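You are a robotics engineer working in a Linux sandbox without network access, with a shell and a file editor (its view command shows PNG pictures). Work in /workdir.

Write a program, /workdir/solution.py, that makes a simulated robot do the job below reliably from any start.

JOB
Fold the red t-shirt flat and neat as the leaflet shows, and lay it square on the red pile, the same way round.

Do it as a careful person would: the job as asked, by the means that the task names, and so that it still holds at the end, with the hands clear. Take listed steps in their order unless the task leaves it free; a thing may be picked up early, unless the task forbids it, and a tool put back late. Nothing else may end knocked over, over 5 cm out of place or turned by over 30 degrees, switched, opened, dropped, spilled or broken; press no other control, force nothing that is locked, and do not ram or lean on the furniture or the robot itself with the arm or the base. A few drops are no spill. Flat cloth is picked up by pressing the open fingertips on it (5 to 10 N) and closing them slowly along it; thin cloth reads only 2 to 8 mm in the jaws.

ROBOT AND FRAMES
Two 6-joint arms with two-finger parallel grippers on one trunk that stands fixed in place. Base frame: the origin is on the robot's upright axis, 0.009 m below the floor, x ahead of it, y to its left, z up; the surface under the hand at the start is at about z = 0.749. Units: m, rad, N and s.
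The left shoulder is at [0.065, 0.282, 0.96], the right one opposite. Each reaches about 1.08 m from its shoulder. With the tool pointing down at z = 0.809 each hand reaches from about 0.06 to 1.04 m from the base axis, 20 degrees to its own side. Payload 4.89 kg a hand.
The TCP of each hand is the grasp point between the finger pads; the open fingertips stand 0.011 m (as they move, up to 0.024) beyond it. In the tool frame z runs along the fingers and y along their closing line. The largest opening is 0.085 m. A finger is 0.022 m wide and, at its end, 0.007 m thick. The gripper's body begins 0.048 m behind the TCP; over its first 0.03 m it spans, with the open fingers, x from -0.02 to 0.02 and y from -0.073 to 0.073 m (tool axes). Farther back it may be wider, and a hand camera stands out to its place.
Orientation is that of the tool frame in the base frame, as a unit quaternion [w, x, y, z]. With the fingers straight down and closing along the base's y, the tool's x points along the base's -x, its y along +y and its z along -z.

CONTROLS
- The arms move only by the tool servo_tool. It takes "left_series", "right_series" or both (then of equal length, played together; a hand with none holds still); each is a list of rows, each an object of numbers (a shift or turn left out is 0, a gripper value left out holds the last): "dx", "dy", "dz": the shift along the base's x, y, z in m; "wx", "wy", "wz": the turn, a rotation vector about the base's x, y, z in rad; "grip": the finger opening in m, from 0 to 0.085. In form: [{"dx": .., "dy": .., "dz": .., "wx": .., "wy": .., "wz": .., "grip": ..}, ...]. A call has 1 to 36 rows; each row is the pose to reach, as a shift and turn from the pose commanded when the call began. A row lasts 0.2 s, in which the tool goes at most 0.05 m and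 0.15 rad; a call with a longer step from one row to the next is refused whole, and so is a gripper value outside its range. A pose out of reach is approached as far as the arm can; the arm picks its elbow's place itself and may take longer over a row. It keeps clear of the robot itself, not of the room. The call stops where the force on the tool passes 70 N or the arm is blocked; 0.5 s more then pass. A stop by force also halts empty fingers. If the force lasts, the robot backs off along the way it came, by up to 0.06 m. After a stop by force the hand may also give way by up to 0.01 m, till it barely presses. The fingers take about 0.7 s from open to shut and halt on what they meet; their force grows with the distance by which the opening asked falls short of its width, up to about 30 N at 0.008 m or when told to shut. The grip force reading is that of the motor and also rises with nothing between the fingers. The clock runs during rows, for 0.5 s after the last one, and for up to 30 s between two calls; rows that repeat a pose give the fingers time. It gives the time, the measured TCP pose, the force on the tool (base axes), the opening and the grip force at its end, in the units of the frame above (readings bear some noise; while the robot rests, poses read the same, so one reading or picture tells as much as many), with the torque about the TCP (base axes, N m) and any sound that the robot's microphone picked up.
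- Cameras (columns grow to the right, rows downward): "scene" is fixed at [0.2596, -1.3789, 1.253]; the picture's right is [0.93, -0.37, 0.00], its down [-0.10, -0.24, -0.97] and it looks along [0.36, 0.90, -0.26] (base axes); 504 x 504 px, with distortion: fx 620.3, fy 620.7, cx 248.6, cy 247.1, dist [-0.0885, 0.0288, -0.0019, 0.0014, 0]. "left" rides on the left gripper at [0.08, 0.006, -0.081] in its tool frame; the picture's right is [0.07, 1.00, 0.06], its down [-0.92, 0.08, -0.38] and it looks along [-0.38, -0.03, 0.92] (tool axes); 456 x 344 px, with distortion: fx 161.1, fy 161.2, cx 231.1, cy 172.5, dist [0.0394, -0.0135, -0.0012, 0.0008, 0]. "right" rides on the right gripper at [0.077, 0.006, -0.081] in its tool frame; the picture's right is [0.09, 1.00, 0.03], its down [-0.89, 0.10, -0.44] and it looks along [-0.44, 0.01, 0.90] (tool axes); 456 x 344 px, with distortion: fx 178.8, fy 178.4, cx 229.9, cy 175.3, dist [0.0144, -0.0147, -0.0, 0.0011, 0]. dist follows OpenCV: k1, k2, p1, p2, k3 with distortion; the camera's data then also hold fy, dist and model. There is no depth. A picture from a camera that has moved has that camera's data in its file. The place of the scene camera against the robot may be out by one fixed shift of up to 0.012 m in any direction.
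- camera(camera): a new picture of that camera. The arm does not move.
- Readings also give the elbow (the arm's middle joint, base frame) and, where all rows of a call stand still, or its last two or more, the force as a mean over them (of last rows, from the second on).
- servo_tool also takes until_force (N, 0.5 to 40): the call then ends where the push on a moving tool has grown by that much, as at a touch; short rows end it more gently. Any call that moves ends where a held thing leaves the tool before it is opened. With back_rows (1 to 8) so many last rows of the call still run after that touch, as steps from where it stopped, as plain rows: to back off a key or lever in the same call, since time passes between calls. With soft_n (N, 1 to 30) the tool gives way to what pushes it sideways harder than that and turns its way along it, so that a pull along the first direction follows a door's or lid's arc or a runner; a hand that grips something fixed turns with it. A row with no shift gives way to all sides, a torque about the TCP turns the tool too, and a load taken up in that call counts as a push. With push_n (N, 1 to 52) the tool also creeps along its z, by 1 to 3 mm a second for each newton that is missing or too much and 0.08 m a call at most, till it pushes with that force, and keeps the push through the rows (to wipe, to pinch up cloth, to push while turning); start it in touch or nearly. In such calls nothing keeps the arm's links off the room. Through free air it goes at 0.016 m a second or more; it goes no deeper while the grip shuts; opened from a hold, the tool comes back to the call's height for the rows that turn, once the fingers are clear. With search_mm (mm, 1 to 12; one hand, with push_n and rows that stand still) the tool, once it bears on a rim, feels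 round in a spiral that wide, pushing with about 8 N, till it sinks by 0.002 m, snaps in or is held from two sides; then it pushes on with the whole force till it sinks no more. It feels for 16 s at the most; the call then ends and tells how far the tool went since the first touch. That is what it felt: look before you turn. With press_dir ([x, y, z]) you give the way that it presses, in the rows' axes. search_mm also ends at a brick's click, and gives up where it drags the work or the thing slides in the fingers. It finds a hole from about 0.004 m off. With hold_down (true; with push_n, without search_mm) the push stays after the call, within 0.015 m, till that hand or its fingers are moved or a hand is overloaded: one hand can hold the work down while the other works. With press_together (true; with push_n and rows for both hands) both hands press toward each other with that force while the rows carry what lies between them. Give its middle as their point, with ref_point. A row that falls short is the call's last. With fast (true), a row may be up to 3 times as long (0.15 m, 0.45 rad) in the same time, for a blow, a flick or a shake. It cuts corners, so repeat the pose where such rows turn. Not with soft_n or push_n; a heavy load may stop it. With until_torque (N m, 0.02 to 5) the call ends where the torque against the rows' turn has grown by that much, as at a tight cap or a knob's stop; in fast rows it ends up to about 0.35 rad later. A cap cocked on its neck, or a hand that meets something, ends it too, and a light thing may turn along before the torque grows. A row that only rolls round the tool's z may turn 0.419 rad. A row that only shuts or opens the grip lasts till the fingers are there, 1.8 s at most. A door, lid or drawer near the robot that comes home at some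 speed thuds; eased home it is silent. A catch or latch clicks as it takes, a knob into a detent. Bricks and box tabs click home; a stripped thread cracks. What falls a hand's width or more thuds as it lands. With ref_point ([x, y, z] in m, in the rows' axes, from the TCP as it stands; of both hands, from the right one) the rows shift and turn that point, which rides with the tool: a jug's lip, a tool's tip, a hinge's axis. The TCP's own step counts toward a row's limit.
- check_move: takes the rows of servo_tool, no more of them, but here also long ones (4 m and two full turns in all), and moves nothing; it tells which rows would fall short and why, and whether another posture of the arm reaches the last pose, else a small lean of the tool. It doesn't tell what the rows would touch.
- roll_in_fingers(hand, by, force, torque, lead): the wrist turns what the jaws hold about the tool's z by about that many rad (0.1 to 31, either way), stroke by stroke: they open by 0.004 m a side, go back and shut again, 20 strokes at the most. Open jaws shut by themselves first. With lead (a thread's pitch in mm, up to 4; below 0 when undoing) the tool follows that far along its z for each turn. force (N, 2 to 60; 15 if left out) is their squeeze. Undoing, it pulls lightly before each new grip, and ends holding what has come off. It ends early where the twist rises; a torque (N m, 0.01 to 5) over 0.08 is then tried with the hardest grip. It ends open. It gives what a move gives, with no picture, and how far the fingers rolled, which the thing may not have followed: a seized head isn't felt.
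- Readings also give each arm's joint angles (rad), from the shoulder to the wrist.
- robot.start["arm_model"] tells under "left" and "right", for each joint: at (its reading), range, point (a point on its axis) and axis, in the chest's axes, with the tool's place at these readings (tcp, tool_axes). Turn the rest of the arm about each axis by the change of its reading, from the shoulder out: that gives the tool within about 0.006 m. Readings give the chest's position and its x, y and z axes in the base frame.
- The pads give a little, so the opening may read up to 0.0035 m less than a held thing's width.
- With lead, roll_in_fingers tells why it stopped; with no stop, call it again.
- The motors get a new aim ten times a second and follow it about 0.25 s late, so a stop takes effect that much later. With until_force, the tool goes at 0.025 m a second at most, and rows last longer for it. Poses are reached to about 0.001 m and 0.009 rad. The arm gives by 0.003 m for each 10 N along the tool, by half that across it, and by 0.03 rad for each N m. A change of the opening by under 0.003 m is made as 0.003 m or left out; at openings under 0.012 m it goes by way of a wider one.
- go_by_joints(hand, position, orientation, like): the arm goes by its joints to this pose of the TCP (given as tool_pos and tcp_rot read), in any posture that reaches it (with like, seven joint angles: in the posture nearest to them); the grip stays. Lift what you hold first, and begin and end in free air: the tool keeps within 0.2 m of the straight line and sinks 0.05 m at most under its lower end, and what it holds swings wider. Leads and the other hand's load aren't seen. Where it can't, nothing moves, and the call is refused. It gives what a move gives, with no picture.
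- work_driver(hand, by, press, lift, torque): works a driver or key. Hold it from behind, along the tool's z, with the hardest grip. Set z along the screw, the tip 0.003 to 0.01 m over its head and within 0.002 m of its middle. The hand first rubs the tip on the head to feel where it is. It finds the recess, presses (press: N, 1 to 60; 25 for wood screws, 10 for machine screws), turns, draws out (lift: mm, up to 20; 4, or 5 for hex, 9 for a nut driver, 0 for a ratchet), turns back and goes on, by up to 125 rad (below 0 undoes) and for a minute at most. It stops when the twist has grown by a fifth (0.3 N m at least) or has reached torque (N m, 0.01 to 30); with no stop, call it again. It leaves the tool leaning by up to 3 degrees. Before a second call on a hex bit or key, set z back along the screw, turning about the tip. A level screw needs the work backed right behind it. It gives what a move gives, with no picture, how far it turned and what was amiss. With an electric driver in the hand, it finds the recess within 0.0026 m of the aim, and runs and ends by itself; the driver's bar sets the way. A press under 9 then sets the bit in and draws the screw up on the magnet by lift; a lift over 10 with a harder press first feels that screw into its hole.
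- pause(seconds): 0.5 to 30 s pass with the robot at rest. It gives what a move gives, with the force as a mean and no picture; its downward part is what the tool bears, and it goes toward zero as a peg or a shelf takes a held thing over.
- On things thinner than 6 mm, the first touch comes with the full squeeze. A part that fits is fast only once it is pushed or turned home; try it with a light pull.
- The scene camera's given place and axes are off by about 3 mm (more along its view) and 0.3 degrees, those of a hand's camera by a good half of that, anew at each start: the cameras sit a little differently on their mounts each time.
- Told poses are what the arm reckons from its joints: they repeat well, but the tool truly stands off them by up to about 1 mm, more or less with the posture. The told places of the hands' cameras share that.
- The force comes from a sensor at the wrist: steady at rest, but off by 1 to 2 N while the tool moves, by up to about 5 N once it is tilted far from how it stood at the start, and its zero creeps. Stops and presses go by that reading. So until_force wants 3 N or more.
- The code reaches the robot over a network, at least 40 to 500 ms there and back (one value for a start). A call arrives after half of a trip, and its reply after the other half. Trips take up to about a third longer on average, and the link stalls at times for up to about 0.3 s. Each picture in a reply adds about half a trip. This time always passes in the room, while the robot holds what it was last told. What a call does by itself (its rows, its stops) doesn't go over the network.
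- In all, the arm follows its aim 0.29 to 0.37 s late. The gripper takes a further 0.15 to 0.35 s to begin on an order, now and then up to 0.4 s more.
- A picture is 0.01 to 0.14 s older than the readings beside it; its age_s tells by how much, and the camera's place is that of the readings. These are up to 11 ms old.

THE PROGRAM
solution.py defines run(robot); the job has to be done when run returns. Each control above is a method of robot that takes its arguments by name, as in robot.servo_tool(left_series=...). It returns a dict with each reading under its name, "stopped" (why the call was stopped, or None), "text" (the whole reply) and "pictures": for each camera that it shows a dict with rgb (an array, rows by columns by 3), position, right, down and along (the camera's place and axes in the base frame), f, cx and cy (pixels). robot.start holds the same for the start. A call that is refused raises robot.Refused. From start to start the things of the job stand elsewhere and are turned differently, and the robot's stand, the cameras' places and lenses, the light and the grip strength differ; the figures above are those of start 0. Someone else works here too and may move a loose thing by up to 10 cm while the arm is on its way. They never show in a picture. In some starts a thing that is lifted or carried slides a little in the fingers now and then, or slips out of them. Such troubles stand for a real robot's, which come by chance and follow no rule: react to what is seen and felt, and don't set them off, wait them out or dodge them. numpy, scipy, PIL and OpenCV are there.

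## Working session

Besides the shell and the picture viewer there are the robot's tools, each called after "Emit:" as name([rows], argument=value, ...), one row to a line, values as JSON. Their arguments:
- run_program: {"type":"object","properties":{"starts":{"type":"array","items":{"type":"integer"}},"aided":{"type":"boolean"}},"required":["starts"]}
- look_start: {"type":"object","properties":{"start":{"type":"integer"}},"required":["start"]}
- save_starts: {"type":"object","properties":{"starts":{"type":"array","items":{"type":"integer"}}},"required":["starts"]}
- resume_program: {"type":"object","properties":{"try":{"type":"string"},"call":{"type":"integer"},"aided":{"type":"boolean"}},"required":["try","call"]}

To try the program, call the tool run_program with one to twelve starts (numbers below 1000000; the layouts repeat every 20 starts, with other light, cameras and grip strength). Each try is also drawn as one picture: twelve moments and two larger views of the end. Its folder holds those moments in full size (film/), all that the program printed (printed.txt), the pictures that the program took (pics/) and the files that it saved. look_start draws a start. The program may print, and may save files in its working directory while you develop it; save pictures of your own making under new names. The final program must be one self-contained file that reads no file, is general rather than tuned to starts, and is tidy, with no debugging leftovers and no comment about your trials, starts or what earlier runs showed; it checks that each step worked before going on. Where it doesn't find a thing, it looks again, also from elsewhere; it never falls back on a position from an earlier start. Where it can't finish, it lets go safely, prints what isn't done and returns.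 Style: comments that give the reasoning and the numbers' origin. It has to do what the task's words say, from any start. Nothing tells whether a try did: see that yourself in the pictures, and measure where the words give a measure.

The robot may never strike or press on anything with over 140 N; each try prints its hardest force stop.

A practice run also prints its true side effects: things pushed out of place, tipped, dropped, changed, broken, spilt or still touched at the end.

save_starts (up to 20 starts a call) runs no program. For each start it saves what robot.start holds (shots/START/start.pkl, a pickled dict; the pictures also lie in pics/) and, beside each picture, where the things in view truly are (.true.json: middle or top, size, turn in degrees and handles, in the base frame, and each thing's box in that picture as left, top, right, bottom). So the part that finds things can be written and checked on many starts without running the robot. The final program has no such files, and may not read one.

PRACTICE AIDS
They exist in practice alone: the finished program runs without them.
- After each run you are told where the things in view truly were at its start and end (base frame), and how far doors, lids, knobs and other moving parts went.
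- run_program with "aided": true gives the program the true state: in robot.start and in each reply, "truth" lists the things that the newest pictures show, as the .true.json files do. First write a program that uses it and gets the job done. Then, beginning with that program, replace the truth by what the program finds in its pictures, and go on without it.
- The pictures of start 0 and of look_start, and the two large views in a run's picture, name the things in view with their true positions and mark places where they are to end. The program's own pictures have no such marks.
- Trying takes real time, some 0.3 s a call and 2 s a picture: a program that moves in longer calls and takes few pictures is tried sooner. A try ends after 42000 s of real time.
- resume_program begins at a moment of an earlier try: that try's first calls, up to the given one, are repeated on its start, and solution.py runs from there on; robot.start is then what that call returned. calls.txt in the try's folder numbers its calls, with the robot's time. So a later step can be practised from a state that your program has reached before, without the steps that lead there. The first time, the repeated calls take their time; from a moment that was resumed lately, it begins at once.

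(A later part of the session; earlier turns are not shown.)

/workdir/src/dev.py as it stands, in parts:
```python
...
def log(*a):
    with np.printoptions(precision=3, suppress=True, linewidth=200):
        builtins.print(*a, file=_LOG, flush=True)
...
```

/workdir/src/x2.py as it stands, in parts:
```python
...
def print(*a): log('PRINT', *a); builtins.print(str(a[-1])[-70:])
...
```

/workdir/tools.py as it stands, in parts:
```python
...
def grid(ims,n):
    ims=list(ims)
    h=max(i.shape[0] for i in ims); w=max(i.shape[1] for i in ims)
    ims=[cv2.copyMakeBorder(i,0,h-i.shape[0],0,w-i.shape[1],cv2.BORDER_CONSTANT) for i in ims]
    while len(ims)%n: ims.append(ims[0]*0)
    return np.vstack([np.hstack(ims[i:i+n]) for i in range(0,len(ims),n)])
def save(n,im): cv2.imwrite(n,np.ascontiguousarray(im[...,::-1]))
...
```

View /workdir/v/a.png

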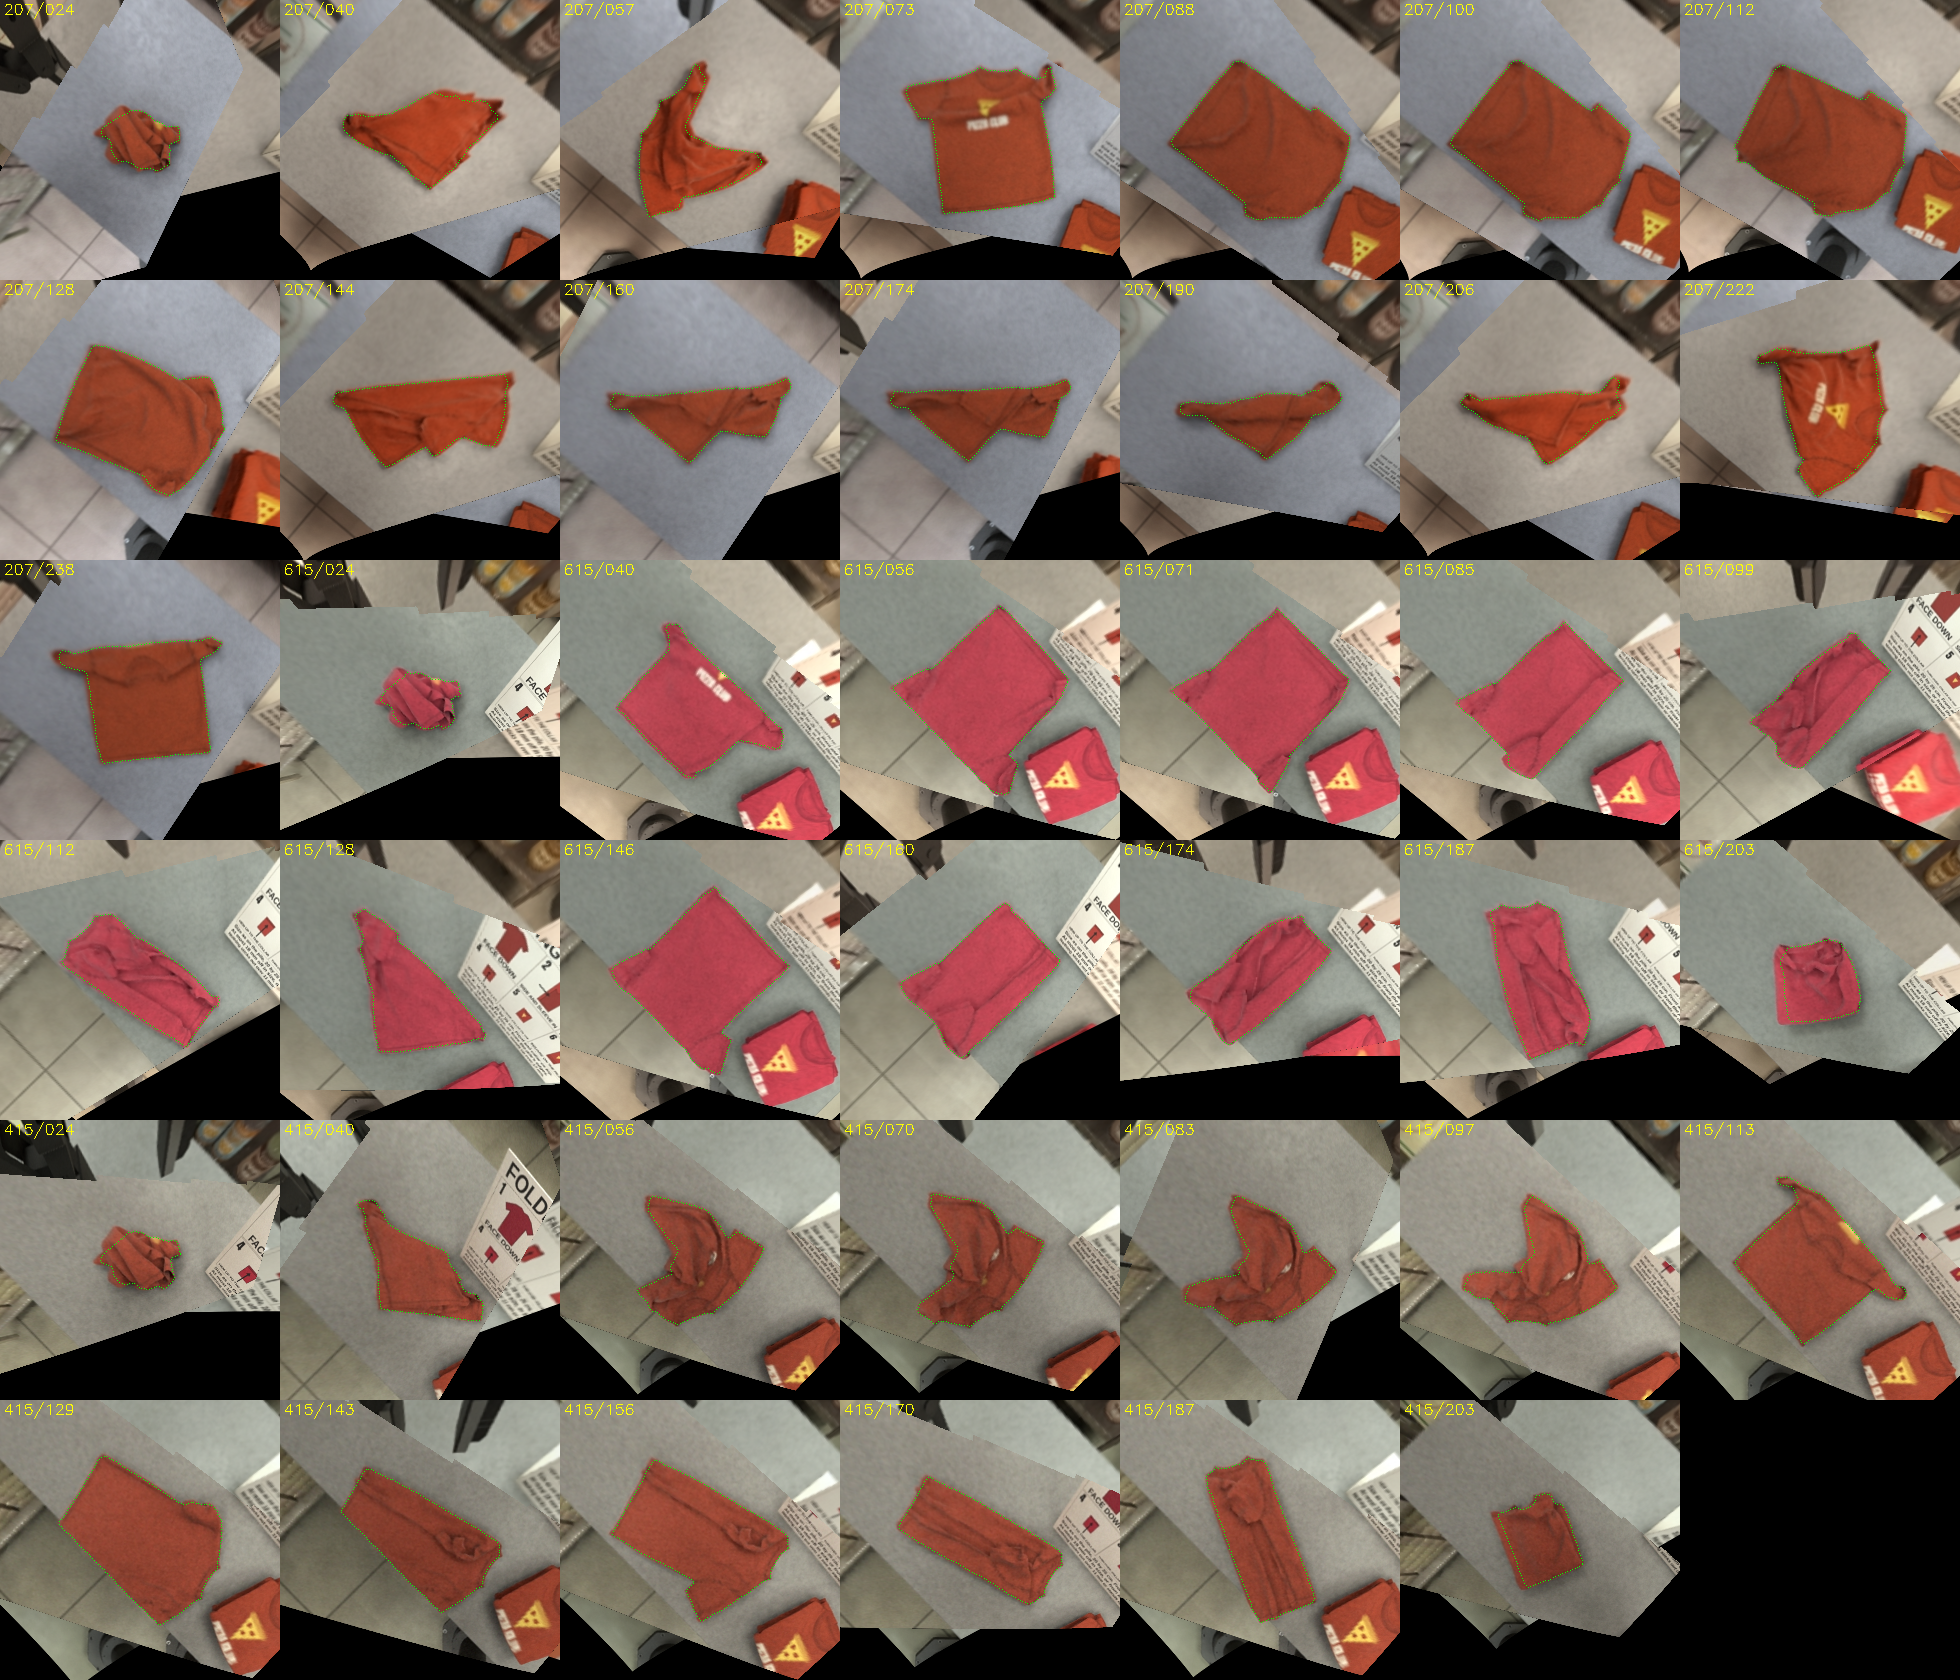

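```bash
cd /workdir && tail -2 truth_end.txt && cat >> truth_end.txt <<'EOF'
042 610 0.51 -0.225 0.784 -121 0.509 -0.21 0.81 0.645 -0.206 0.803 0.598 -0.312 0.798 0.616 -0.256 0.796
042 611 0.567 -0.519 0.783 -79 0.554 -0.519 0.809 0.678 -0.449 0.8 0.669 -0.539 0.806 0.672 -0.484 0.805
042 613 0.602 -0.456 0.786 -93 0.599 -0.464 0.811 0.721 -0.424 0.801 0.709 -0.544 0.804 0.715 -0.479 0.802
042 614 0.518 -0.362 0.783 -100 0.506 -0.362 0.809 0.64 -0.346 0.804 0.605 -0.402 0.809 0.624 -0.378 0.809
042 615 0.505 -0.241 0.798 -156 0.495 -0.228 0.821 0.638 -0.273 0.792 0.473 -0.367 0.817 0.536 -0.339 0.82
042 616 0.599 -0.505 0.79 -74 0.586 -0.504 0.815 0.702 -0.412 0.803 0.69 -0.495 0.818 0.706 -0.474 0.813
042 617 0.535 -0.495 0.782 -100 0.523 -0.496 0.808 0.66 -0.492 0.794 0.617 -0.542 0.802 0.642 -0.528 0.795
042 618 0.486 -0.529 0.792 -96 0.473 -0.53 0.816 0.583 -0.505 0.821 0.579 -0.598 0.819 0.6 -0.549 0.815
042 619 0.597 -0.588 0.786 -83 0.59 -0.594 0.81 0.696 -0.537 0.811 0.704 -0.636 0.808 0.714 -0.581 0.798
042 415 0.505 -0.241 0.8 -156 0.505 -0.24 0.827 0.634 -0.31 0.811 0.487 -0.351 0.812 0.567 -0.339 0.812
EOF
python3 ends2.py 042
```

```text
041 609 0.541 -0.511 0.786 -114  0.531 -0.513 0.81  0.653 -0.546 0.798  0.603 -0.601 0.808  0.643 -0.565 0.799
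041 39 0.595 -0.577 0.784 -83  0.586 -0.572 0.81  0.706 -0.507 0.798  0.696 -0.602 0.81  0.705 -0.548 0.808
610 est [0,-2] mid [-9,12,16] hem [[106,86,9],[120,-29,4]] neck [107,28,2] H5/50/90/99 [13,30,42,45]
611 est [0,-1] mid [-13,2,16] hem [[122,48,7],[96,-39,13]] neck [110,14,12] H5/50/90/99 [21,30,37,40]
613 est [-4,-1] mid [-3,-8,15] hem [[117,38,5],[111,-82,8]] neck [114,-17,6] H5/50/90/99 [21,31,34,39]
614 est [-1,-2] mid [-12,-2,16] hem [[117,37,11],[93,-24,16]] neck [107,3,16] H5/50/90/99 [18,30,36,39]
615 est [0,-3] mid [-16,-4,12] hem [[83,108,-17],[102,-80,8]] neck [102,-12,11] H5/50/90/99 [15,25,34,42]
616 est [-1,-3] mid [-12,5,14] hem [[125,61,3],[90,-15,17]] neck [111,0,12] H5/50/90/99 [15,27,33,39]
617 est [0,-3] mid [-12,-3,16] hem [[123,25,2],[89,-32,10]] neck [111,-14,3] H5/50/90/99 [13,28,33,35]
618 est [-2,0] mid [-13,-2,13] hem [[94,34,18],[100,-59,16]] neck [115,-8,12] H5/50/90/99 [16,28,33,36]
619 est [0,-5] mid [-8,-5,14] hem [[104,39,15],[100,-61,12]] neck [117,-7,2] H5/50/90/99 [21,27,33,37]
415 est [1,-2] mid [-1,0,16] hem [[116,90,1],[93,-61,2]] neck [115,17,2] H5/50/90/99 [18,31,40,42]
```

View /workdir/v/a.png

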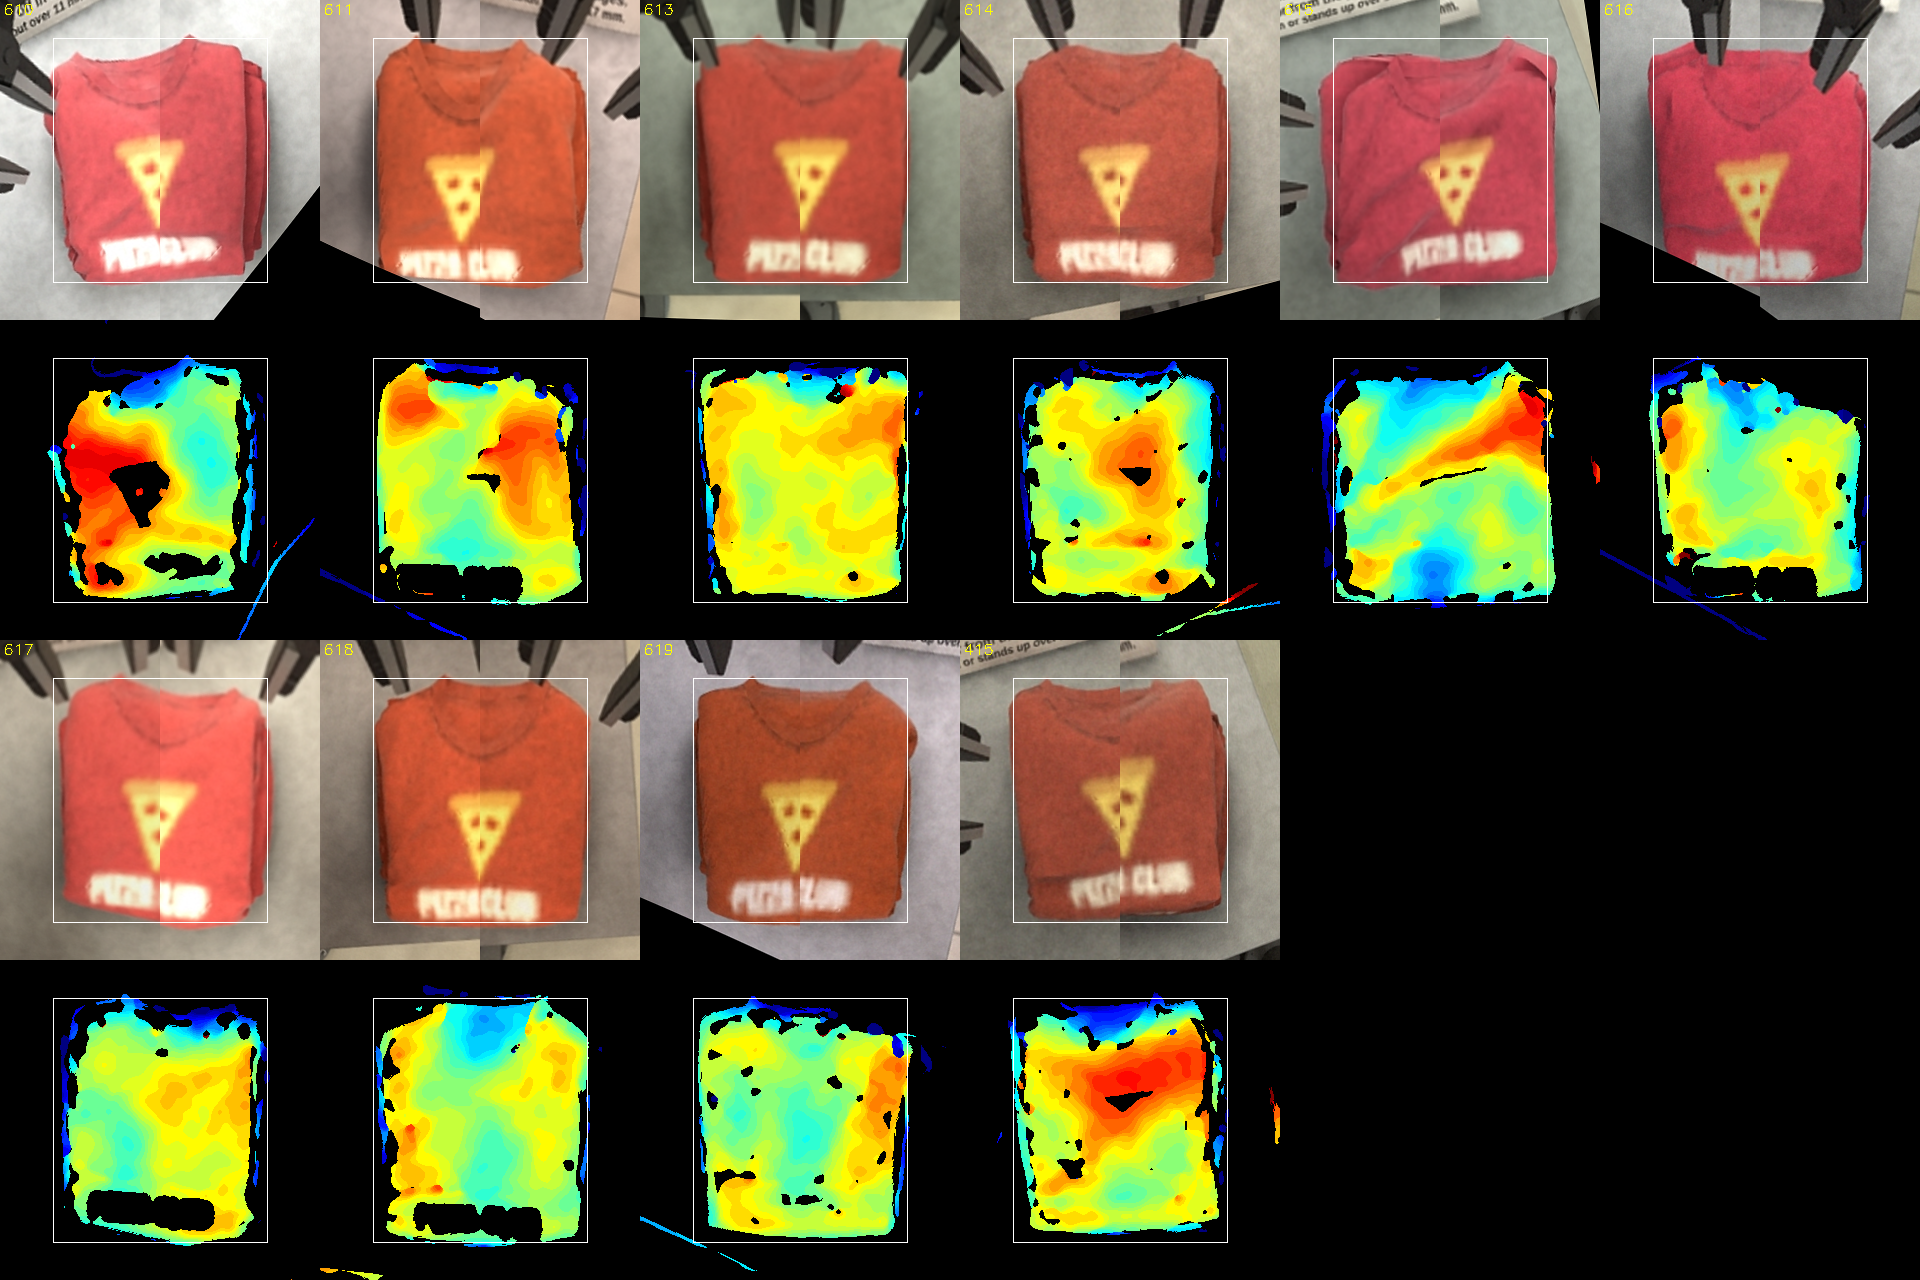

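```bash
cd /workdir && cat > t15.py <<'EOF'
import glob,re,numpy as np
rows=[]
for f in sorted(glob.glob('runs/0[2-4]*/log.txt')):
    steps=[];cur=None
    for l in open(f):
        if l.startswith('sight'):
            cur=dict(name=None,area=float(l.split()[-1]),slide=False);steps.append(cur)
        elif cur is None: continue
        elif l.startswith('>>') and cur['name'] is None: cur['name']=l.split()[1]
        elif l.startswith('slide'): cur['slide']=True
        else:
            m=re.findall(r'[lr]:\[([^\]]*)\]',l)
            if len(m)==2:
                p=np.array([[float(x) for x in a.split()] for a in m])
                if ' pinch ' in l: cur['pinch']=p
                if ' shake_out ' in l and p[0,2]<0.85: cur['rel']=p
    k=0
    for a,b,c in zip([{}]+steps,steps,steps[1:]):
        if b['name']=='shake_out' and 'rel' in b and 'pinch' in b:
            if 'rel' in a:
                d=np.sort(np.linalg.norm(b['pinch'][:,None,:2]-a['rel'][None,:,:2],axis=-1).min(1))
                print(f[5:-8].ljust(14),d.round(2),a['area'],b['area'],c['area'],c['name'])
            else: rows.append((b['area']<0.035,c['name']=='lay_by_hem'))
rows=np.array(rows);print('first shakes',rows[rows[:,0],1].mean(),rows[:,0].sum(),'others',rows[~rows[:,0],1].mean(),(~rows[:,0]).sum())
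EOF
python3 t15.py; cat off.py; cat src/x4.py
```

```text
025_start208   [0.02 0.25] 0.0994 0.0657 0.1526 lay_by_hem
025_start212   [0.02 0.35] 0.0237 0.0957 0.0659 shake_out
025_start212   [0.01 0.19] 0.0957 0.0659 0.0957 lay_by_hem
027_start314   [0.01 0.35] 0.1742 0.1333 0.125 lay_by_hem
028_start19    [0.03 0.35] 0.0936 0.1008 0.1261 lay_by_hem
034_start415   [0.02 0.23] 0.1551 0.0949 0.1221 lay_by_hem
034_start419   [0.02 0.33] 0.1234 0.0885 0.1448 lay_by_hem
034_start419   [0.04 0.3 ] 0.1328 0.1167 0.1203 lay_by_hem
040_start227   [0.01 0.01] 0.0287 0.0647 0.0668 shake_out
040_start227   [0.01 0.27] 0.0647 0.0668 0.1417 shake_out
040_start227   [0.03 0.42] 0.0668 0.1417 0.1036 shake_out
040_start227   [0.04 0.32] 0.1417 0.1036 0.1217 lay_by_hem
040_start28    [0.01 0.16] 0.1573 0.1056 0.0719 shake_out
040_start28    [0.01 0.15] 0.1056 0.0719 0.0628 shake_out
040_start28    [0.02 0.29] 0.0719 0.0628 0.1339 lay_by_hem
042_start207   [0.03 0.15] 0.1449 0.0951 0.0675 shake_out
042_start207   [0.   0.04] 0.0683 0.05 0.0569 shake_out
042_start207   [0.03 0.28] 0.05 0.0569 0.1046 shake_out
042_start207   [0.02 0.41] 0.0569 0.1046 0.1237 put_down
first shakes 0.96875 64 others 0.6296296296296297 27
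"""offline Job on saved pictures"""
import os,sys,pickle,glob
sys.path.insert(0,'/workdir'); import tools
exec(''.join(open(f'/workdir/src/{n}.py').read() for n in ('a_head','b_vision','c_arms','d_shirt','e_scout','f_moves','g_job')))
np.set_printoptions(precision=3,suppress=True,linewidth=200); log=print
L=lambda f:pickle.load(open(f,'rb'))
class R0: start=L('/workdir/shots/2/start.pkl'); Refused=KeyError
def job_of(run,st):
    job=Job(R0); d=f'/workdir/runs/{run}_start{st}'; r=job.room
    R=L(d+'/room.pkl') if os.path.exists(d+'/room.pkl') else L('/workdir/rooms.pkl')[int(st)]
    r.z=R['z']; r.table=Frame(*R['table'],TABLE_SIZE); r.leaflet=Frame(*R['leaflet'],LEAFLET_SIZE); r.pile=Frame(*R['pile'],(.23,.21)); r.pile_height=R.get('pile_height',.06); job.dir=d
    return job
def sight_of(job,k):
    S=L(f'{job.dir}/pk/{k:03d}.sight'); job.scout.shirt_at=S[1].mean(0); job.truth=S[3]; job.pics=[]
    for n in range(k,0,-2):
        f=glob.glob(f'{job.dir}/pk/{n:03d}_*.pkl')
        if not f or len(job.pics)>=3 and not len(job.scout.shirt_in(job.pics)[1]): break
        job.pics.append(L(f[0]))
    return job.scout.shirt_in(job.pics)[0]
def all_sights(pattern):
    for f in sorted(glob.glob(pattern)):
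        run,st=f.split('/')[1].split('_start'); job=job_of(run,st); k=int(os.path.basename(f)[:3]); yield f'{run}/{st}:{k}',job,sight_of(job,k)
def job_room(i):
    job=Job(R0); R=L('/workdir/rooms.pkl')[i]; r=job.room; r.z=R['z']; r.table=Frame(*R['table'],TABLE_SIZE); r.leaflet=Frame(*R['leaflet'],LEAFLET_SIZE); r.pile=Frame(*R['pile'],(.226,.206)); r.pile_height=.06; job.heap=R['heap']; return job
def pose_of(run,st,n):
    """tool pose from a saved camera record"""
    import json
    f=glob.glob(f'/workdir/runs/{run}_start{st}/pk/{n:03d}_*.pkl')[0]; p=L(f); h='left' if 'left' in f else 'right'
    S=L(f'/workdir/shots/{st}/start.pkl') if os.path.exists(f'/workdir/shots/{st}') else R0.start
    ax=lambda p:np.array([p['right'],p['down'],p['along']]).T; Rt=Rotation.from_quat(np.roll(S[h+'_tcp_rot'],-1)).as_matrix(); D=ax(p)@ax(S['pictures'][h]).T
    pose=pose_from(np.array(p['position'])-D@(np.array(S['pictures'][h]['position'])-S[h+'_tool_pos']),Rotation.from_matrix(D@Rt).as_matrix()); return h,pose
def pairs(job,P,n=4):
    a,b=(job.hands.arms[h].shape(P[h])[0] for h in HANDS); d=np.linalg.norm(a[:,None]-b,axis=-1); g=d-NEAREST
    return [(int(i),int(j),round(float(g[i,j]),3),round(float(d[i,j]),3)) for i,j in zip(*np.unravel_index(np.argsort(g,axis=None)[:n],g.shape))]
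def at_tcp(pose,tcp): return np.r_[np.array(tcp)+TCP_TO_TIP*rotation_of(pose)[:,2],pose[3:]]
def stuck_poses(run,st):
    import json
    d=f'/workdir/runs/{run}_start{st}/pics/'; S=L(f'/workdir/shots/{st}/start.pkl') if os.path.exists(f'/workdir/shots/{st}') else R0.start; out=[]
    for f in sorted(glob.glob(d+'*_scene.json')):
        n=int(os.path.basename(f)[:3]); P={}
        for h,k in zip(HANDS,(n-2,n-1)):
            g=d+f'{k:03d}_{h}.json'
            if not os.path.exists(g): break
            p=json.load(open(g)); p=p.get('camera_data',p)
            ax=lambda p:np.array([p['right'],p['down'],p['along']]).T; Rt=Rotation.from_quat(np.roll(S[h+'_tcp_rot'],-1)).as_matrix(); D=ax(p)@ax(S['pictures'][h]).T
            P[h]=pose_from(np.array(p['position'])-D@(np.array(S['pictures'][h]['position'])-S[h+'_tool_pos']),Rotation.from_matrix(D@Rt).as_matrix())
        else: out.append(P)
    return out

def series_of(hands, rows):
    out = {}
    for hand, poses in rows.items():
        poses = np.vstack([hands.pose[hand], poses]); rotation = rotation_of(poses)
        tcp = poses[:, :3] - TCP_TO_TIP * rotation[:, :, 2]
        steps = np.c_[tcp[1:] - tcp[0], Rotation.from_matrix(rotation[1:] @ rotation[0].T).as_rotvec()]
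        out[hand + '_series'] = [dict(zip(('dx', 'dy', 'dz', 'wx', 'wy', 'wz'), s)) for s in steps.tolist()]
    return out
def run(robot):
    hands = Hands(robot, Room()); rng = np.random.default_rng(START); A = hands.arms; res = []; t0 = time.time()
    hands.play({h: np.array([hands.pose[h]] * 2) for h in HANDS}, 0.044 if START % 2 else 0.003)
    def rp(xy, z, hand):
        out = xy - A[hand].base[:2]
        return np.r_[xy, z, angle_of(out) + rng.uniform(-2.2, 2.2), rng.uniform(0, .9) * heading(rng.uniform(0, 7))]
    while time.time() - t0 < 100:
        kind = rng.choice(['pair', 'pair', 'pair', 'reach', 'near'])
        if kind == 'pair':
            c = np.array([rng.uniform(.3, .9), rng.uniform(-.5, .35)]); z = rng.choice([.76, .8, 1., 1.25]); d = heading(np.pi / 2 + rng.uniform(-1.5, 1.5))
            P = {h: rp(c + SIDE[h] * d * .03, z, h) for h in HANDS}
            s = np.arange(.3, 0, -.004); R = {h: P[h] + np.outer(s * SIDE[h], np.r_[d, 0, 0, 0, 0]) for h in HANDS}
            sh = {h: A[h].shape(R[h]) for h in HANDS}; g = gap_between(sh['left'][0], sh['right'][0])
            if g[0] < .08 or g[-1] > -.02: continue
            k = np.argmax(g < .08); R = {h: R[h][k:k + 31] for h in HANDS}
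            if any((sh[h][1][k:k + 31] > 0).any() or (sh[h][2][k:k + 31] < 0).any() for h in HANDS): continue
        else:
            h = 'left'; a = rng.uniform(-1.45, .2); z = rng.choice([.76, .83, 1.05, 1.25]); P = rp(A[h].base[:2] + .6 * heading(a), z, h)
            if kind == 'reach':
                P[4:] = rng.uniform(0, 1.4) * heading(a + rng.uniform(-.7, .7)); R = P + np.outer(np.arange(0, .6, .003), np.r_[heading(a), 0, 0, 0, 0])
                k = np.argmax(A[h].shape(R)[1] > -.04); R = {h: R[k:k + 31]}
            else:
                P = rp(np.array([.5, rng.uniform(-.3, .4)]), z, h); R = {h: P - np.outer(np.arange(31) * .013, [1, 0, 0, 0, 0, 0])}
            if A[h].shape(R[h][0])[2] < 0 or A[h].shape(R[h][0])[1] > 0: continue
            R['right'] = np.tile(np.r_[.45, -.6, 1.1, 0, 0, 0], (len(R[h]), 1))
        R = {h: np.vstack([np.linspace(hands.pose[h], R[h][0], 7)[1:-1], R[h]]) for h in HANDS}
        if gap_between(*[A[h].shape(R[h][:6])[0] for h in HANDS]).min() < .06: continue
        try: r = robot.check_move(**series_of(hands, R))
        except robot.Refused as e: r = {'text': 'REFUSED ' + str(e)}
        res.append((kind, R, {k: v for k, v in r.items() if k != 'pictures'}))
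    pickle.dump(res, open('cal.pkl', 'wb')); print(len(res))
```

```bash
cd /workdir && cat src/x5.py src/x6.py src/x1.py | cut -c1-260; sed -n 98,108p runs/042_start612/calls.txt; grep -n '#11[0-3]\|#13[0-2]\|#18[6-9]' runs/042_start612/log.txt | cut -c1-220
```

```text
def run(robot):
    R0 = pickle.load(open('/workdir/rooms.pkl', 'rb'))[START]; r = Room()
    r.z = R0['z']; r.table = Frame(*R0['table'], TABLE_SIZE); r.leaflet = Frame(*R0['leaflet'], LEAFLET_SIZE); r.pile = Frame(*R0['pile'], (.26, .24))
    hands = Hands(robot, r); rng = np.random.default_rng(START); A = hands.arms; res = []; t0 = time.time()
    def rp(xy, z, hand, toward):
        out = xy - A[hand].base[:2]
        return np.r_[xy, z, angle_of(out) + rng.uniform(-2.2, 2.2), rng.uniform(0, .8) * heading(rng.uniform(0, 7)) + toward * rng.uniform(0, .6)]
    while time.time() - t0 < 420:
        c = np.array([rng.uniform(.3, .8), rng.uniform(-.55, .35)]); z = rng.choice([.88, .88, 1.05, 1.25]); d = heading(np.pi / 2 + rng.uniform(-1.7, 1.7))
        P = {h: rp(c + SIDE[h] * d * .05, z, h, -SIDE[h] * d) for h in HANDS}
        s = np.arange(.3, 0, -.005); R = {h: P[h] + np.outer(s * SIDE[h], np.r_[d, 0, 0, 0, 0]) for h in HANDS}
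        sh = {h: A[h].shape(R[h]) for h in HANDS}; g = gap_between(sh['left'][0], sh['right'][0])
        if g[0] < .1 or g.min() > -.01: continue
        k = np.argmax(g < .09); e = np.argmax(g < max(-.03, g.min() + 1e-6)) + 1; R = {h: R[h][k:e][:36] for h in HANDS}
        if any((sh[h][1][k:e] > 0).any() or (sh[h][2][k:e] < 0).any() or (r.gap(sh[h][0][k:e]) < .02).any() or sh[h][0][k:e, :, 2].min() < .87 for h in HANDS): continue
        try: hands.go({h: R[h][0] for h in HANDS}, 0.03)
        except Setback as x:
            if 'no clear' in str(x):
                if hands.clearance({}) < 0.0 and len(res) and res[-1][0] == 'stuck': break
                continue
            res.append(('go', dict(hands.pose), hands.reply['text']))
            try: hands.go({h: hands.home(h) for h in HANDS})
            except Setback: pass
            continue
        try: res.append(('touch' if hands.play(R, until_force=6) else 'free', dict(hands.pose), ''))
        except Setback: res.append(('stop', dict(hands.pose), hands.reply['text']))
        res[-1] += ({h: R[h][-1] for h in HANDS},)
        try: hands.follow({h: [R[h][0]] for h in HANDS})
        except Setback: pass
        pickle.dump(res, open('cal.pkl', 'wb'))
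    print(len(res))

import glob
_q = open('/workdir/queue.txt').read().split('\n')
V = eval('dict(' + _q[0] + ')')
if 'DRY' not in os.environ: open('/workdir/queue.txt', 'w').write('\n'.join(_q[1:]))
PILE = None
exec(open('/workdir/cfg.py').read())
def load_job(robot):
    job = Job(Spy(robot)); R = pickle.load(open(f'/workdir/{SRC}/room.pkl', 'rb')); r = job.room
    r.z = R['z']; r.table = Frame(*R['table'], TABLE_SIZE); r.leaflet = Frame(*R['leaflet'], LEAFLET_SIZE); r.pile = Frame(*((PILE[:2], np.radians(PILE[2])) if PILE else R['pile']), (.228, .208)); r.pile_height = R['pile_height']
    job.scout.shirt_at = np.array(FRAME[:2]); job.shirt.frame = Frame(FRAME[:2], np.radians(FRAME[2])); job.shirt.laid_by = 'hem'; job.shirt.hem_lays = 1
    P = lambda n: pickle.load(open(glob.glob(f'/workdir/{SRC}/pk/{n:03d}_*.pkl')[0], 'rb'))
    n = int([l for l in open(f'/workdir/{SRC}/log.txt') if l.startswith('pile')][0].split()[1])
    job.scout.pile_print = find_pile(P(n), r.z + r.pile_height - .005, R['pile'][0])[1]
    return job, job.scout.shirt_in([P(n) for n in PICS])[0]
def run(robot):
    robot.start['pictures'] = {h: robot.camera(camera=h)['pictures'][h] for h in HANDS}
    job, sight = load_job(robot); log('VARIANT', V)
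    try: experiment(job, sight)
    except (Setback, GiveUp) as e:
        log('SETBACK', e); print('SETBACK', e)
        for c in ('scene', *HANDS): job.hands.robot.camera(camera=c)
def run(robot):
    robot=Spy(robot); room=Room(); hands=Hands(robot,room); planner=Planner(hands.arms,room); scout=Scout(hands,planner)
    scout.survey()
    log('z',room.z,room.pile_height,'table',room.table.centre,room.table.angle,'leaf',room.leaflet.centre,np.degrees(room.leaflet.angle),'pile',room.pile.centre,np.degrees(room.pile.angle),room.pile.size,scout.pile_print.mean(0))
    log([(t['name'][:8],t['centre'],t.get('yaw'),t.get('foot_top_z')) for t in robot.all if 'shirt' in t['name']])
    sight=scout.sight_shirt()
    pickle.dump((room.z,[(f.centre,f.angle,f.size) for f in (room.table,room.leaflet,room.pile)],sight.rim,sight.corners(),sight.printed,robot.truth),open('sight.pkl','wb'))
    # two-hand press on the bare table
    spots=room.spots(0.06); spots=spots[np.linalg.norm(spots-sight.centre,axis=1)>0.24]
    P={h:pose_at(spots[np.linalg.norm(spots-[0.5,0.3*SIDE[h]+.1],axis=1).argmin()],room.z+0.01,(0,1)) for h in HANDS}
    hands.go({h:raised(p,.12) for h,p in P.items()},PINCH_OPENING)
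    hands.follow({h:[raised(p,.03),p] for h,p in P.items()},[.044,.015])
    g=np.array([1,1,1,.66,.33,0,0]) if START%2 else np.array([1,1,.66,.33,0])
    hands.play({h:np.array([hands.pose[h]+np.r_[0,(1-f)*.022,0,0,0,0] for f in g]) for h in P},g*PINCH_OPENING,push_n=7)
    log(hands.reply['text'])
    hands.follow({h:[raised(p,.1)] for h,p in P.items()})
98 286.3 s servo_tool
99 288.9 s servo_tool
100 295.8 s servo_tool
101 295.9 s camera
102 302.9 s servo_tool
103 303.0 s camera
104 308.4 s servo_tool
105 308.5 s camera
106 312.6 s servo_tool
107 312.7 s camera
108 320.3 s servo_tool
55:#111 [2460 t=322.6 +2.3] press l:[0.553 0.08 0.761] F[0.1 1.9 1.4] w0.056 g0.0 r:[0.59 -0.085 0.759] F[0.0 0.2 3.1] w0.0568 g0.7 
56:#112 [2507 t=323.9 +1.3] press l:[0.552 0.08 0.758] F[-0.3 1.8 3.5] w0.056 g0.7 r:[0.59 -0.085 0.757] F[-0.3 -0.1 5.0] w0.0571 g1.5 
57:#113 [2636 t=326.8 +2.9] pinch l:[0.526 0.076 0.764] F[1.8 2.0 7.9] w0.0072 g18.5 r:[0.564 -0.09 0.764] F[2.1 1.2 9.6] w0.0041 g24.9 
67:#130 [2892 t=362.5 +1.4] press l:[0.544 0.08 0.759] F[-0.5 2.1 1.8] w0.056 g0.1 r:[0.58 -0.083 0.758] F[-0.7 0.1 5.6] w0.0563 g2.1 
68:#131 [2941 t=363.9 +1.4] press l:[0.544 0.08 0.757] F[-0.3 2.1 4.8] w0.0563 g0.9 r:[0.581 -0.082 0.757] F[-1.0 -0.1 6.7] w0.0568 g2.6 
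69:#132 [3052 t=366.7 +2.8] pinch l:[0.517 0.076 0.762] F[2.1 2.0 7.4] w0.0072 g16.1 r:[0.555 -0.088 0.765] F[2.1 1.0 7.8] w0.0041 g24.8 
102:#186 [3861 t=476.2 +2.2] press l:[0.506 0.075 0.761] F[-0.3 1.8 1.2] w0.0563 g0.1 r:[0.541 -0.085 0.759] F[-0.8 0.2 3.5] w0.0571 g0.8 
103:#187 [3889 t=477.6 +1.4] press l:[0.506 0.076 0.758] F[-0.2 1.4 2.1] w0.0563 g0.3 r:[0.541 -0.085 0.758] F[-0.4 0.2 5.5] w0.0571 g2.2 
104:#188 [3915 t=479.0 +1.4] press l:[0.506 0.075 0.756] F[0.6 1.4 5.0] w0.0568 g0.9 r:[0.541 -0.085 0.757] F[-0.4 1.2 6.6] w0.0571 g1.8 
105:#189 [3987 t=481.8 +2.8] pinch l:[0.48 0.071 0.762] F[2.4 2.5 7.9] w0.0064 g16.0 r:[0.514 -0.089 0.764] F[1.9 1.0 7.8] w0.0064 g6.0 
```

```bash
cd /workdir && cat cfg.py | cut -c1-260; echo ----; cat cfg_lib.py | cut -c1-260; echo ----; cat cfg_toe.py | cut -c1-260; echo ---; cat dry.py | cut -c1-200
```

```text
SRC='runs/034_start416'; PICS=(95,97,99); FRAME=(0.64,0.0,186)
exec(open('/workdir/cfg_lib.py').read())
def pile_tracks(pile, z, span=CREASE_SPAN):
    hang = TOP - CREASE_HELD; d=V.get('drag',0)*.001
    stages = ((hang - 0.11, hang + 0.03, 0), (hang + 0.01+d, hang + 0.018, 0), (hang / 2 + 0.005+d*V.get('mid',1), hang / 2 + 0.014, 0.3),
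              (0.025+d*V.get('late',1), 0.04, 0.85), (0, 0.02, 1))
    return [[pose_at(pile.world((CREASE_HELD - FOLDED_SIZE[0] / 2 + along, side * span / 2)), z + height,
                     -pile.axes[0], share * 0.5 * LET_GO_LEAN * pile.axes[0]) for along, height, share in stages]
            for side in (-1, 1)]
def experiment(job, sight):
    hands=job.hands; job.folder.recognise(sight); plan=job.stacker.transfer_plan(sight); builtins.print(V)
    if 'DRY' in os.environ: return
    job.scout.still_there=lambda *a:True
    job.fingers.pinch(sight, plan, 4, CREASE_OPENING); probe(job,'pinch')
    hands.follow(stages_of(plan,1,3)); probe(job,'hang')
    hands.follow(stages_of(plan,3,8)); probe(job,'over')
    hands.follow(stages_of(plan,8,9),.035); probe(job,'half')
    hands.follow(stages_of(plan,9),[.035,.02]); probe(job,'down')
    job.fingers.let_go(plan); report(job)
----
def probe(job,tag):
    h=job.hands; r=h.robot.camera(camera='scene'); T=h.robot.truth; a,b=h.pose['left'],h.pose['right']
    F=Frame((a+b)[:2]/2,angle_of((a-b)[:2])-np.pi/2); P=np.array(T['own_corners']+[T['neck']])
    builtins.print(tag,str(np.rint(np.c_[F.local(P),P[:,2]-a[2]]*1000).astype(int).tolist()).replace(' ',''))
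    p=r['pictures']['scene']; u,v,_=project(p,(a+b)[:3]/2-[0,0,.1]); cv2.imwrite(f'probe_{h.robot.n:03d}_{tag}.png',cv2.resize(cv2.getRectSubPix(p['rgb'],(170,190),(float(u),float(v))),None,fx=2,fy=2,interpolation=cv2.INTER_CUBIC)[...,::-1])
def report(job):
    room=job.room; room.pile_height+=FOLDED_HEIGHT; q=job.scout.silhouette(); mm=lambda v:str(np.rint(np.array(v)*1000).astype(int).tolist()).replace(' ','')
    al=(-.09,-.045,0,.045,.07,.09); T=job.hands.robot.truth
    builtins.print('L',mm([q[np.abs(q[:,0]-a)<.004,1].max() for a in al]),'R',mm([-q[np.abs(q[:,0]-a)<.004,1].min() for a in al]),'len',mm([q[:,0].min(),q[:,0].max()]),'own',mm(room.pile.local(np.array(T['own_corners']+[T['neck']]))),'top',mm(T['top_z']-room.z
    job.hands.robot.camera(camera='scene'); mvs(job,room.pile.centre,room.z+room.pile_height-FOLDED_HEIGHT,'end')
----
SRC='runs/028_start28'; PICS=(117,119,121); FRAME=(0.71,0.063,276); PILE=(0.736,-0.37,17.9)
def probe(job,tag):
    h=job.hands; r=h.robot.camera(camera='scene'); T=h.robot.truth; a,b=h.pose['left'],h.pose['right']
    F=Frame((a+b)[:2]/2,angle_of((a-b)[:2])-np.pi/2); P=np.array(T['own_corners']+[T['neck']])
    builtins.print(tag,str(np.rint(np.c_[F.local(P),P[:,2]-a[2]]*1000).astype(int).tolist()).replace(' ',''))
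    p=r['pictures']['scene']; u,v,_=project(p,(a+b)[:3]/2-[0,0,.1]); cv2.imwrite(f'probe_{h.robot.n:03d}_{tag}.png',cv2.resize(cv2.getRectSubPix(p['rgb'],(170,190),(float(u),float(v))),None,fx=2,fy=2,interpolation=cv2.INTER_CUBIC)[...,::-1])
def report(job):
    room=job.room; room.pile_height+=FOLDED_HEIGHT; q=job.scout.silhouette(); mm=lambda v:str(np.rint(np.array(v)*1000).astype(int).tolist()).replace(' ','')
    al=(-.09,-.045,0,.045,.07,.09); T=job.hands.robot.truth
    builtins.print('L',mm([q[np.abs(q[:,0]-a)<.004,1].max() for a in al]),'R',mm([-q[np.abs(q[:,0]-a)<.004,1].min() for a in al]),'len',mm([q[:,0].min(),q[:,0].max()]),'own',mm(room.pile.local(np.array(T['own_corners']+[T['neck']]))),'top',mm(T['top_z']-room.z
    job.hands.robot.camera(camera='scene'); mvs(job,room.pile.centre,room.z+room.pile_height-FOLDED_HEIGHT,'end')
def experiment(job, sight):
    hands=job.hands; room=job.room; job.recognise(sight)
    tr=job.transfer_tracks(job.frame,room.z,sight); plan=job.plan(tr)
    inw=tr[::-1,:,:2]-tr[:,:,:2]; inw/=np.linalg.norm(inw,axis=-1,keepdims=True)
    toe=dot(np.array(list(plan.values()))[...,4:],inw)
    rel=np.radians(V['rel']); base=np.maximum(toe[:,0],(toe-rel)[:,6:8].max(1)-np.radians(V.get('slack',5)))
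    tr[...,4:]+=(base[:,None]+rel)[...,None]*inw; tr[...,:2]+=np.array(V.get('inward',[0]*11))[:,None]*.001*inw
    plan=job.plan(tr); builtins.print(V,np.degrees(dot(np.array(list(plan.values()))[...,4:],inw)).round().astype(int).tolist())
    if 'DRY' in os.environ: return
    job.scout.still_there=lambda *a:True
    job.fingers.pinch(sight, plan, 4, CREASE_OPENING)
    hands.follow({h:t[1:3] for h,t in plan.items()}); probe(job,'hang')
    hands.follow({h:t[3:] for h,t in plan.items()}, [ROW_SHIFT] * 4 + [0.035] * 3 + [0.02])
    job.fingers.let_go(plan); report(job)
---
"""run the resume experiment's planning offline"""
import os,sys,pickle
os.makedirs('/workdir/mk/dry_start0',exist_ok=True); os.chdir('/workdir/mk/dry_start0')
exec(compile(open('/workdir/solution.py').read(),'/workdir/solution.py','exec'))
np.set_printoptions(precision=3,suppress=True,linewidth=200); log=builtins.print
class R: start=pickle.load(open('/workdir/shots/2/start.pkl','rb')); Refused=KeyError
job,sight=load_job(R)
exec(sys.argv[1])
```

```bash
cd /workdir && cat > t14.py <<'EOF'
import pickle,cv2,numpy as np,sys,glob
from tools import *
d='runs/042_start612/pics/'
ims=[]
for f in sorted(glob.glob(d+'*_scene.png'))[-3:]:
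    n=int(f.split('/')[-1][:3])
    for g in (f'{n-2:03d}_left',f'{n-1:03d}_right',f'{n:03d}_scene'):
        im=cv2.imread(d+g+'.png')
        if im is None: ims.append(np.zeros((450,600,3),np.uint8)); continue
        im=im[...,::-1]
        im=im[200:350,20:220] if 'scene' in g else im[40:265,80:380][::-1,::-1]
        im=cv2.resize(im,(600,450),interpolation=cv2.INTER_CUBIC)
        cv2.putText(im,g,(3,14),0,.5,(255,255,0),1); ims.append(im)
save('v/a.png',grid(ims,3))
EOF
python3 t14.py
```

```text
(no output)
```

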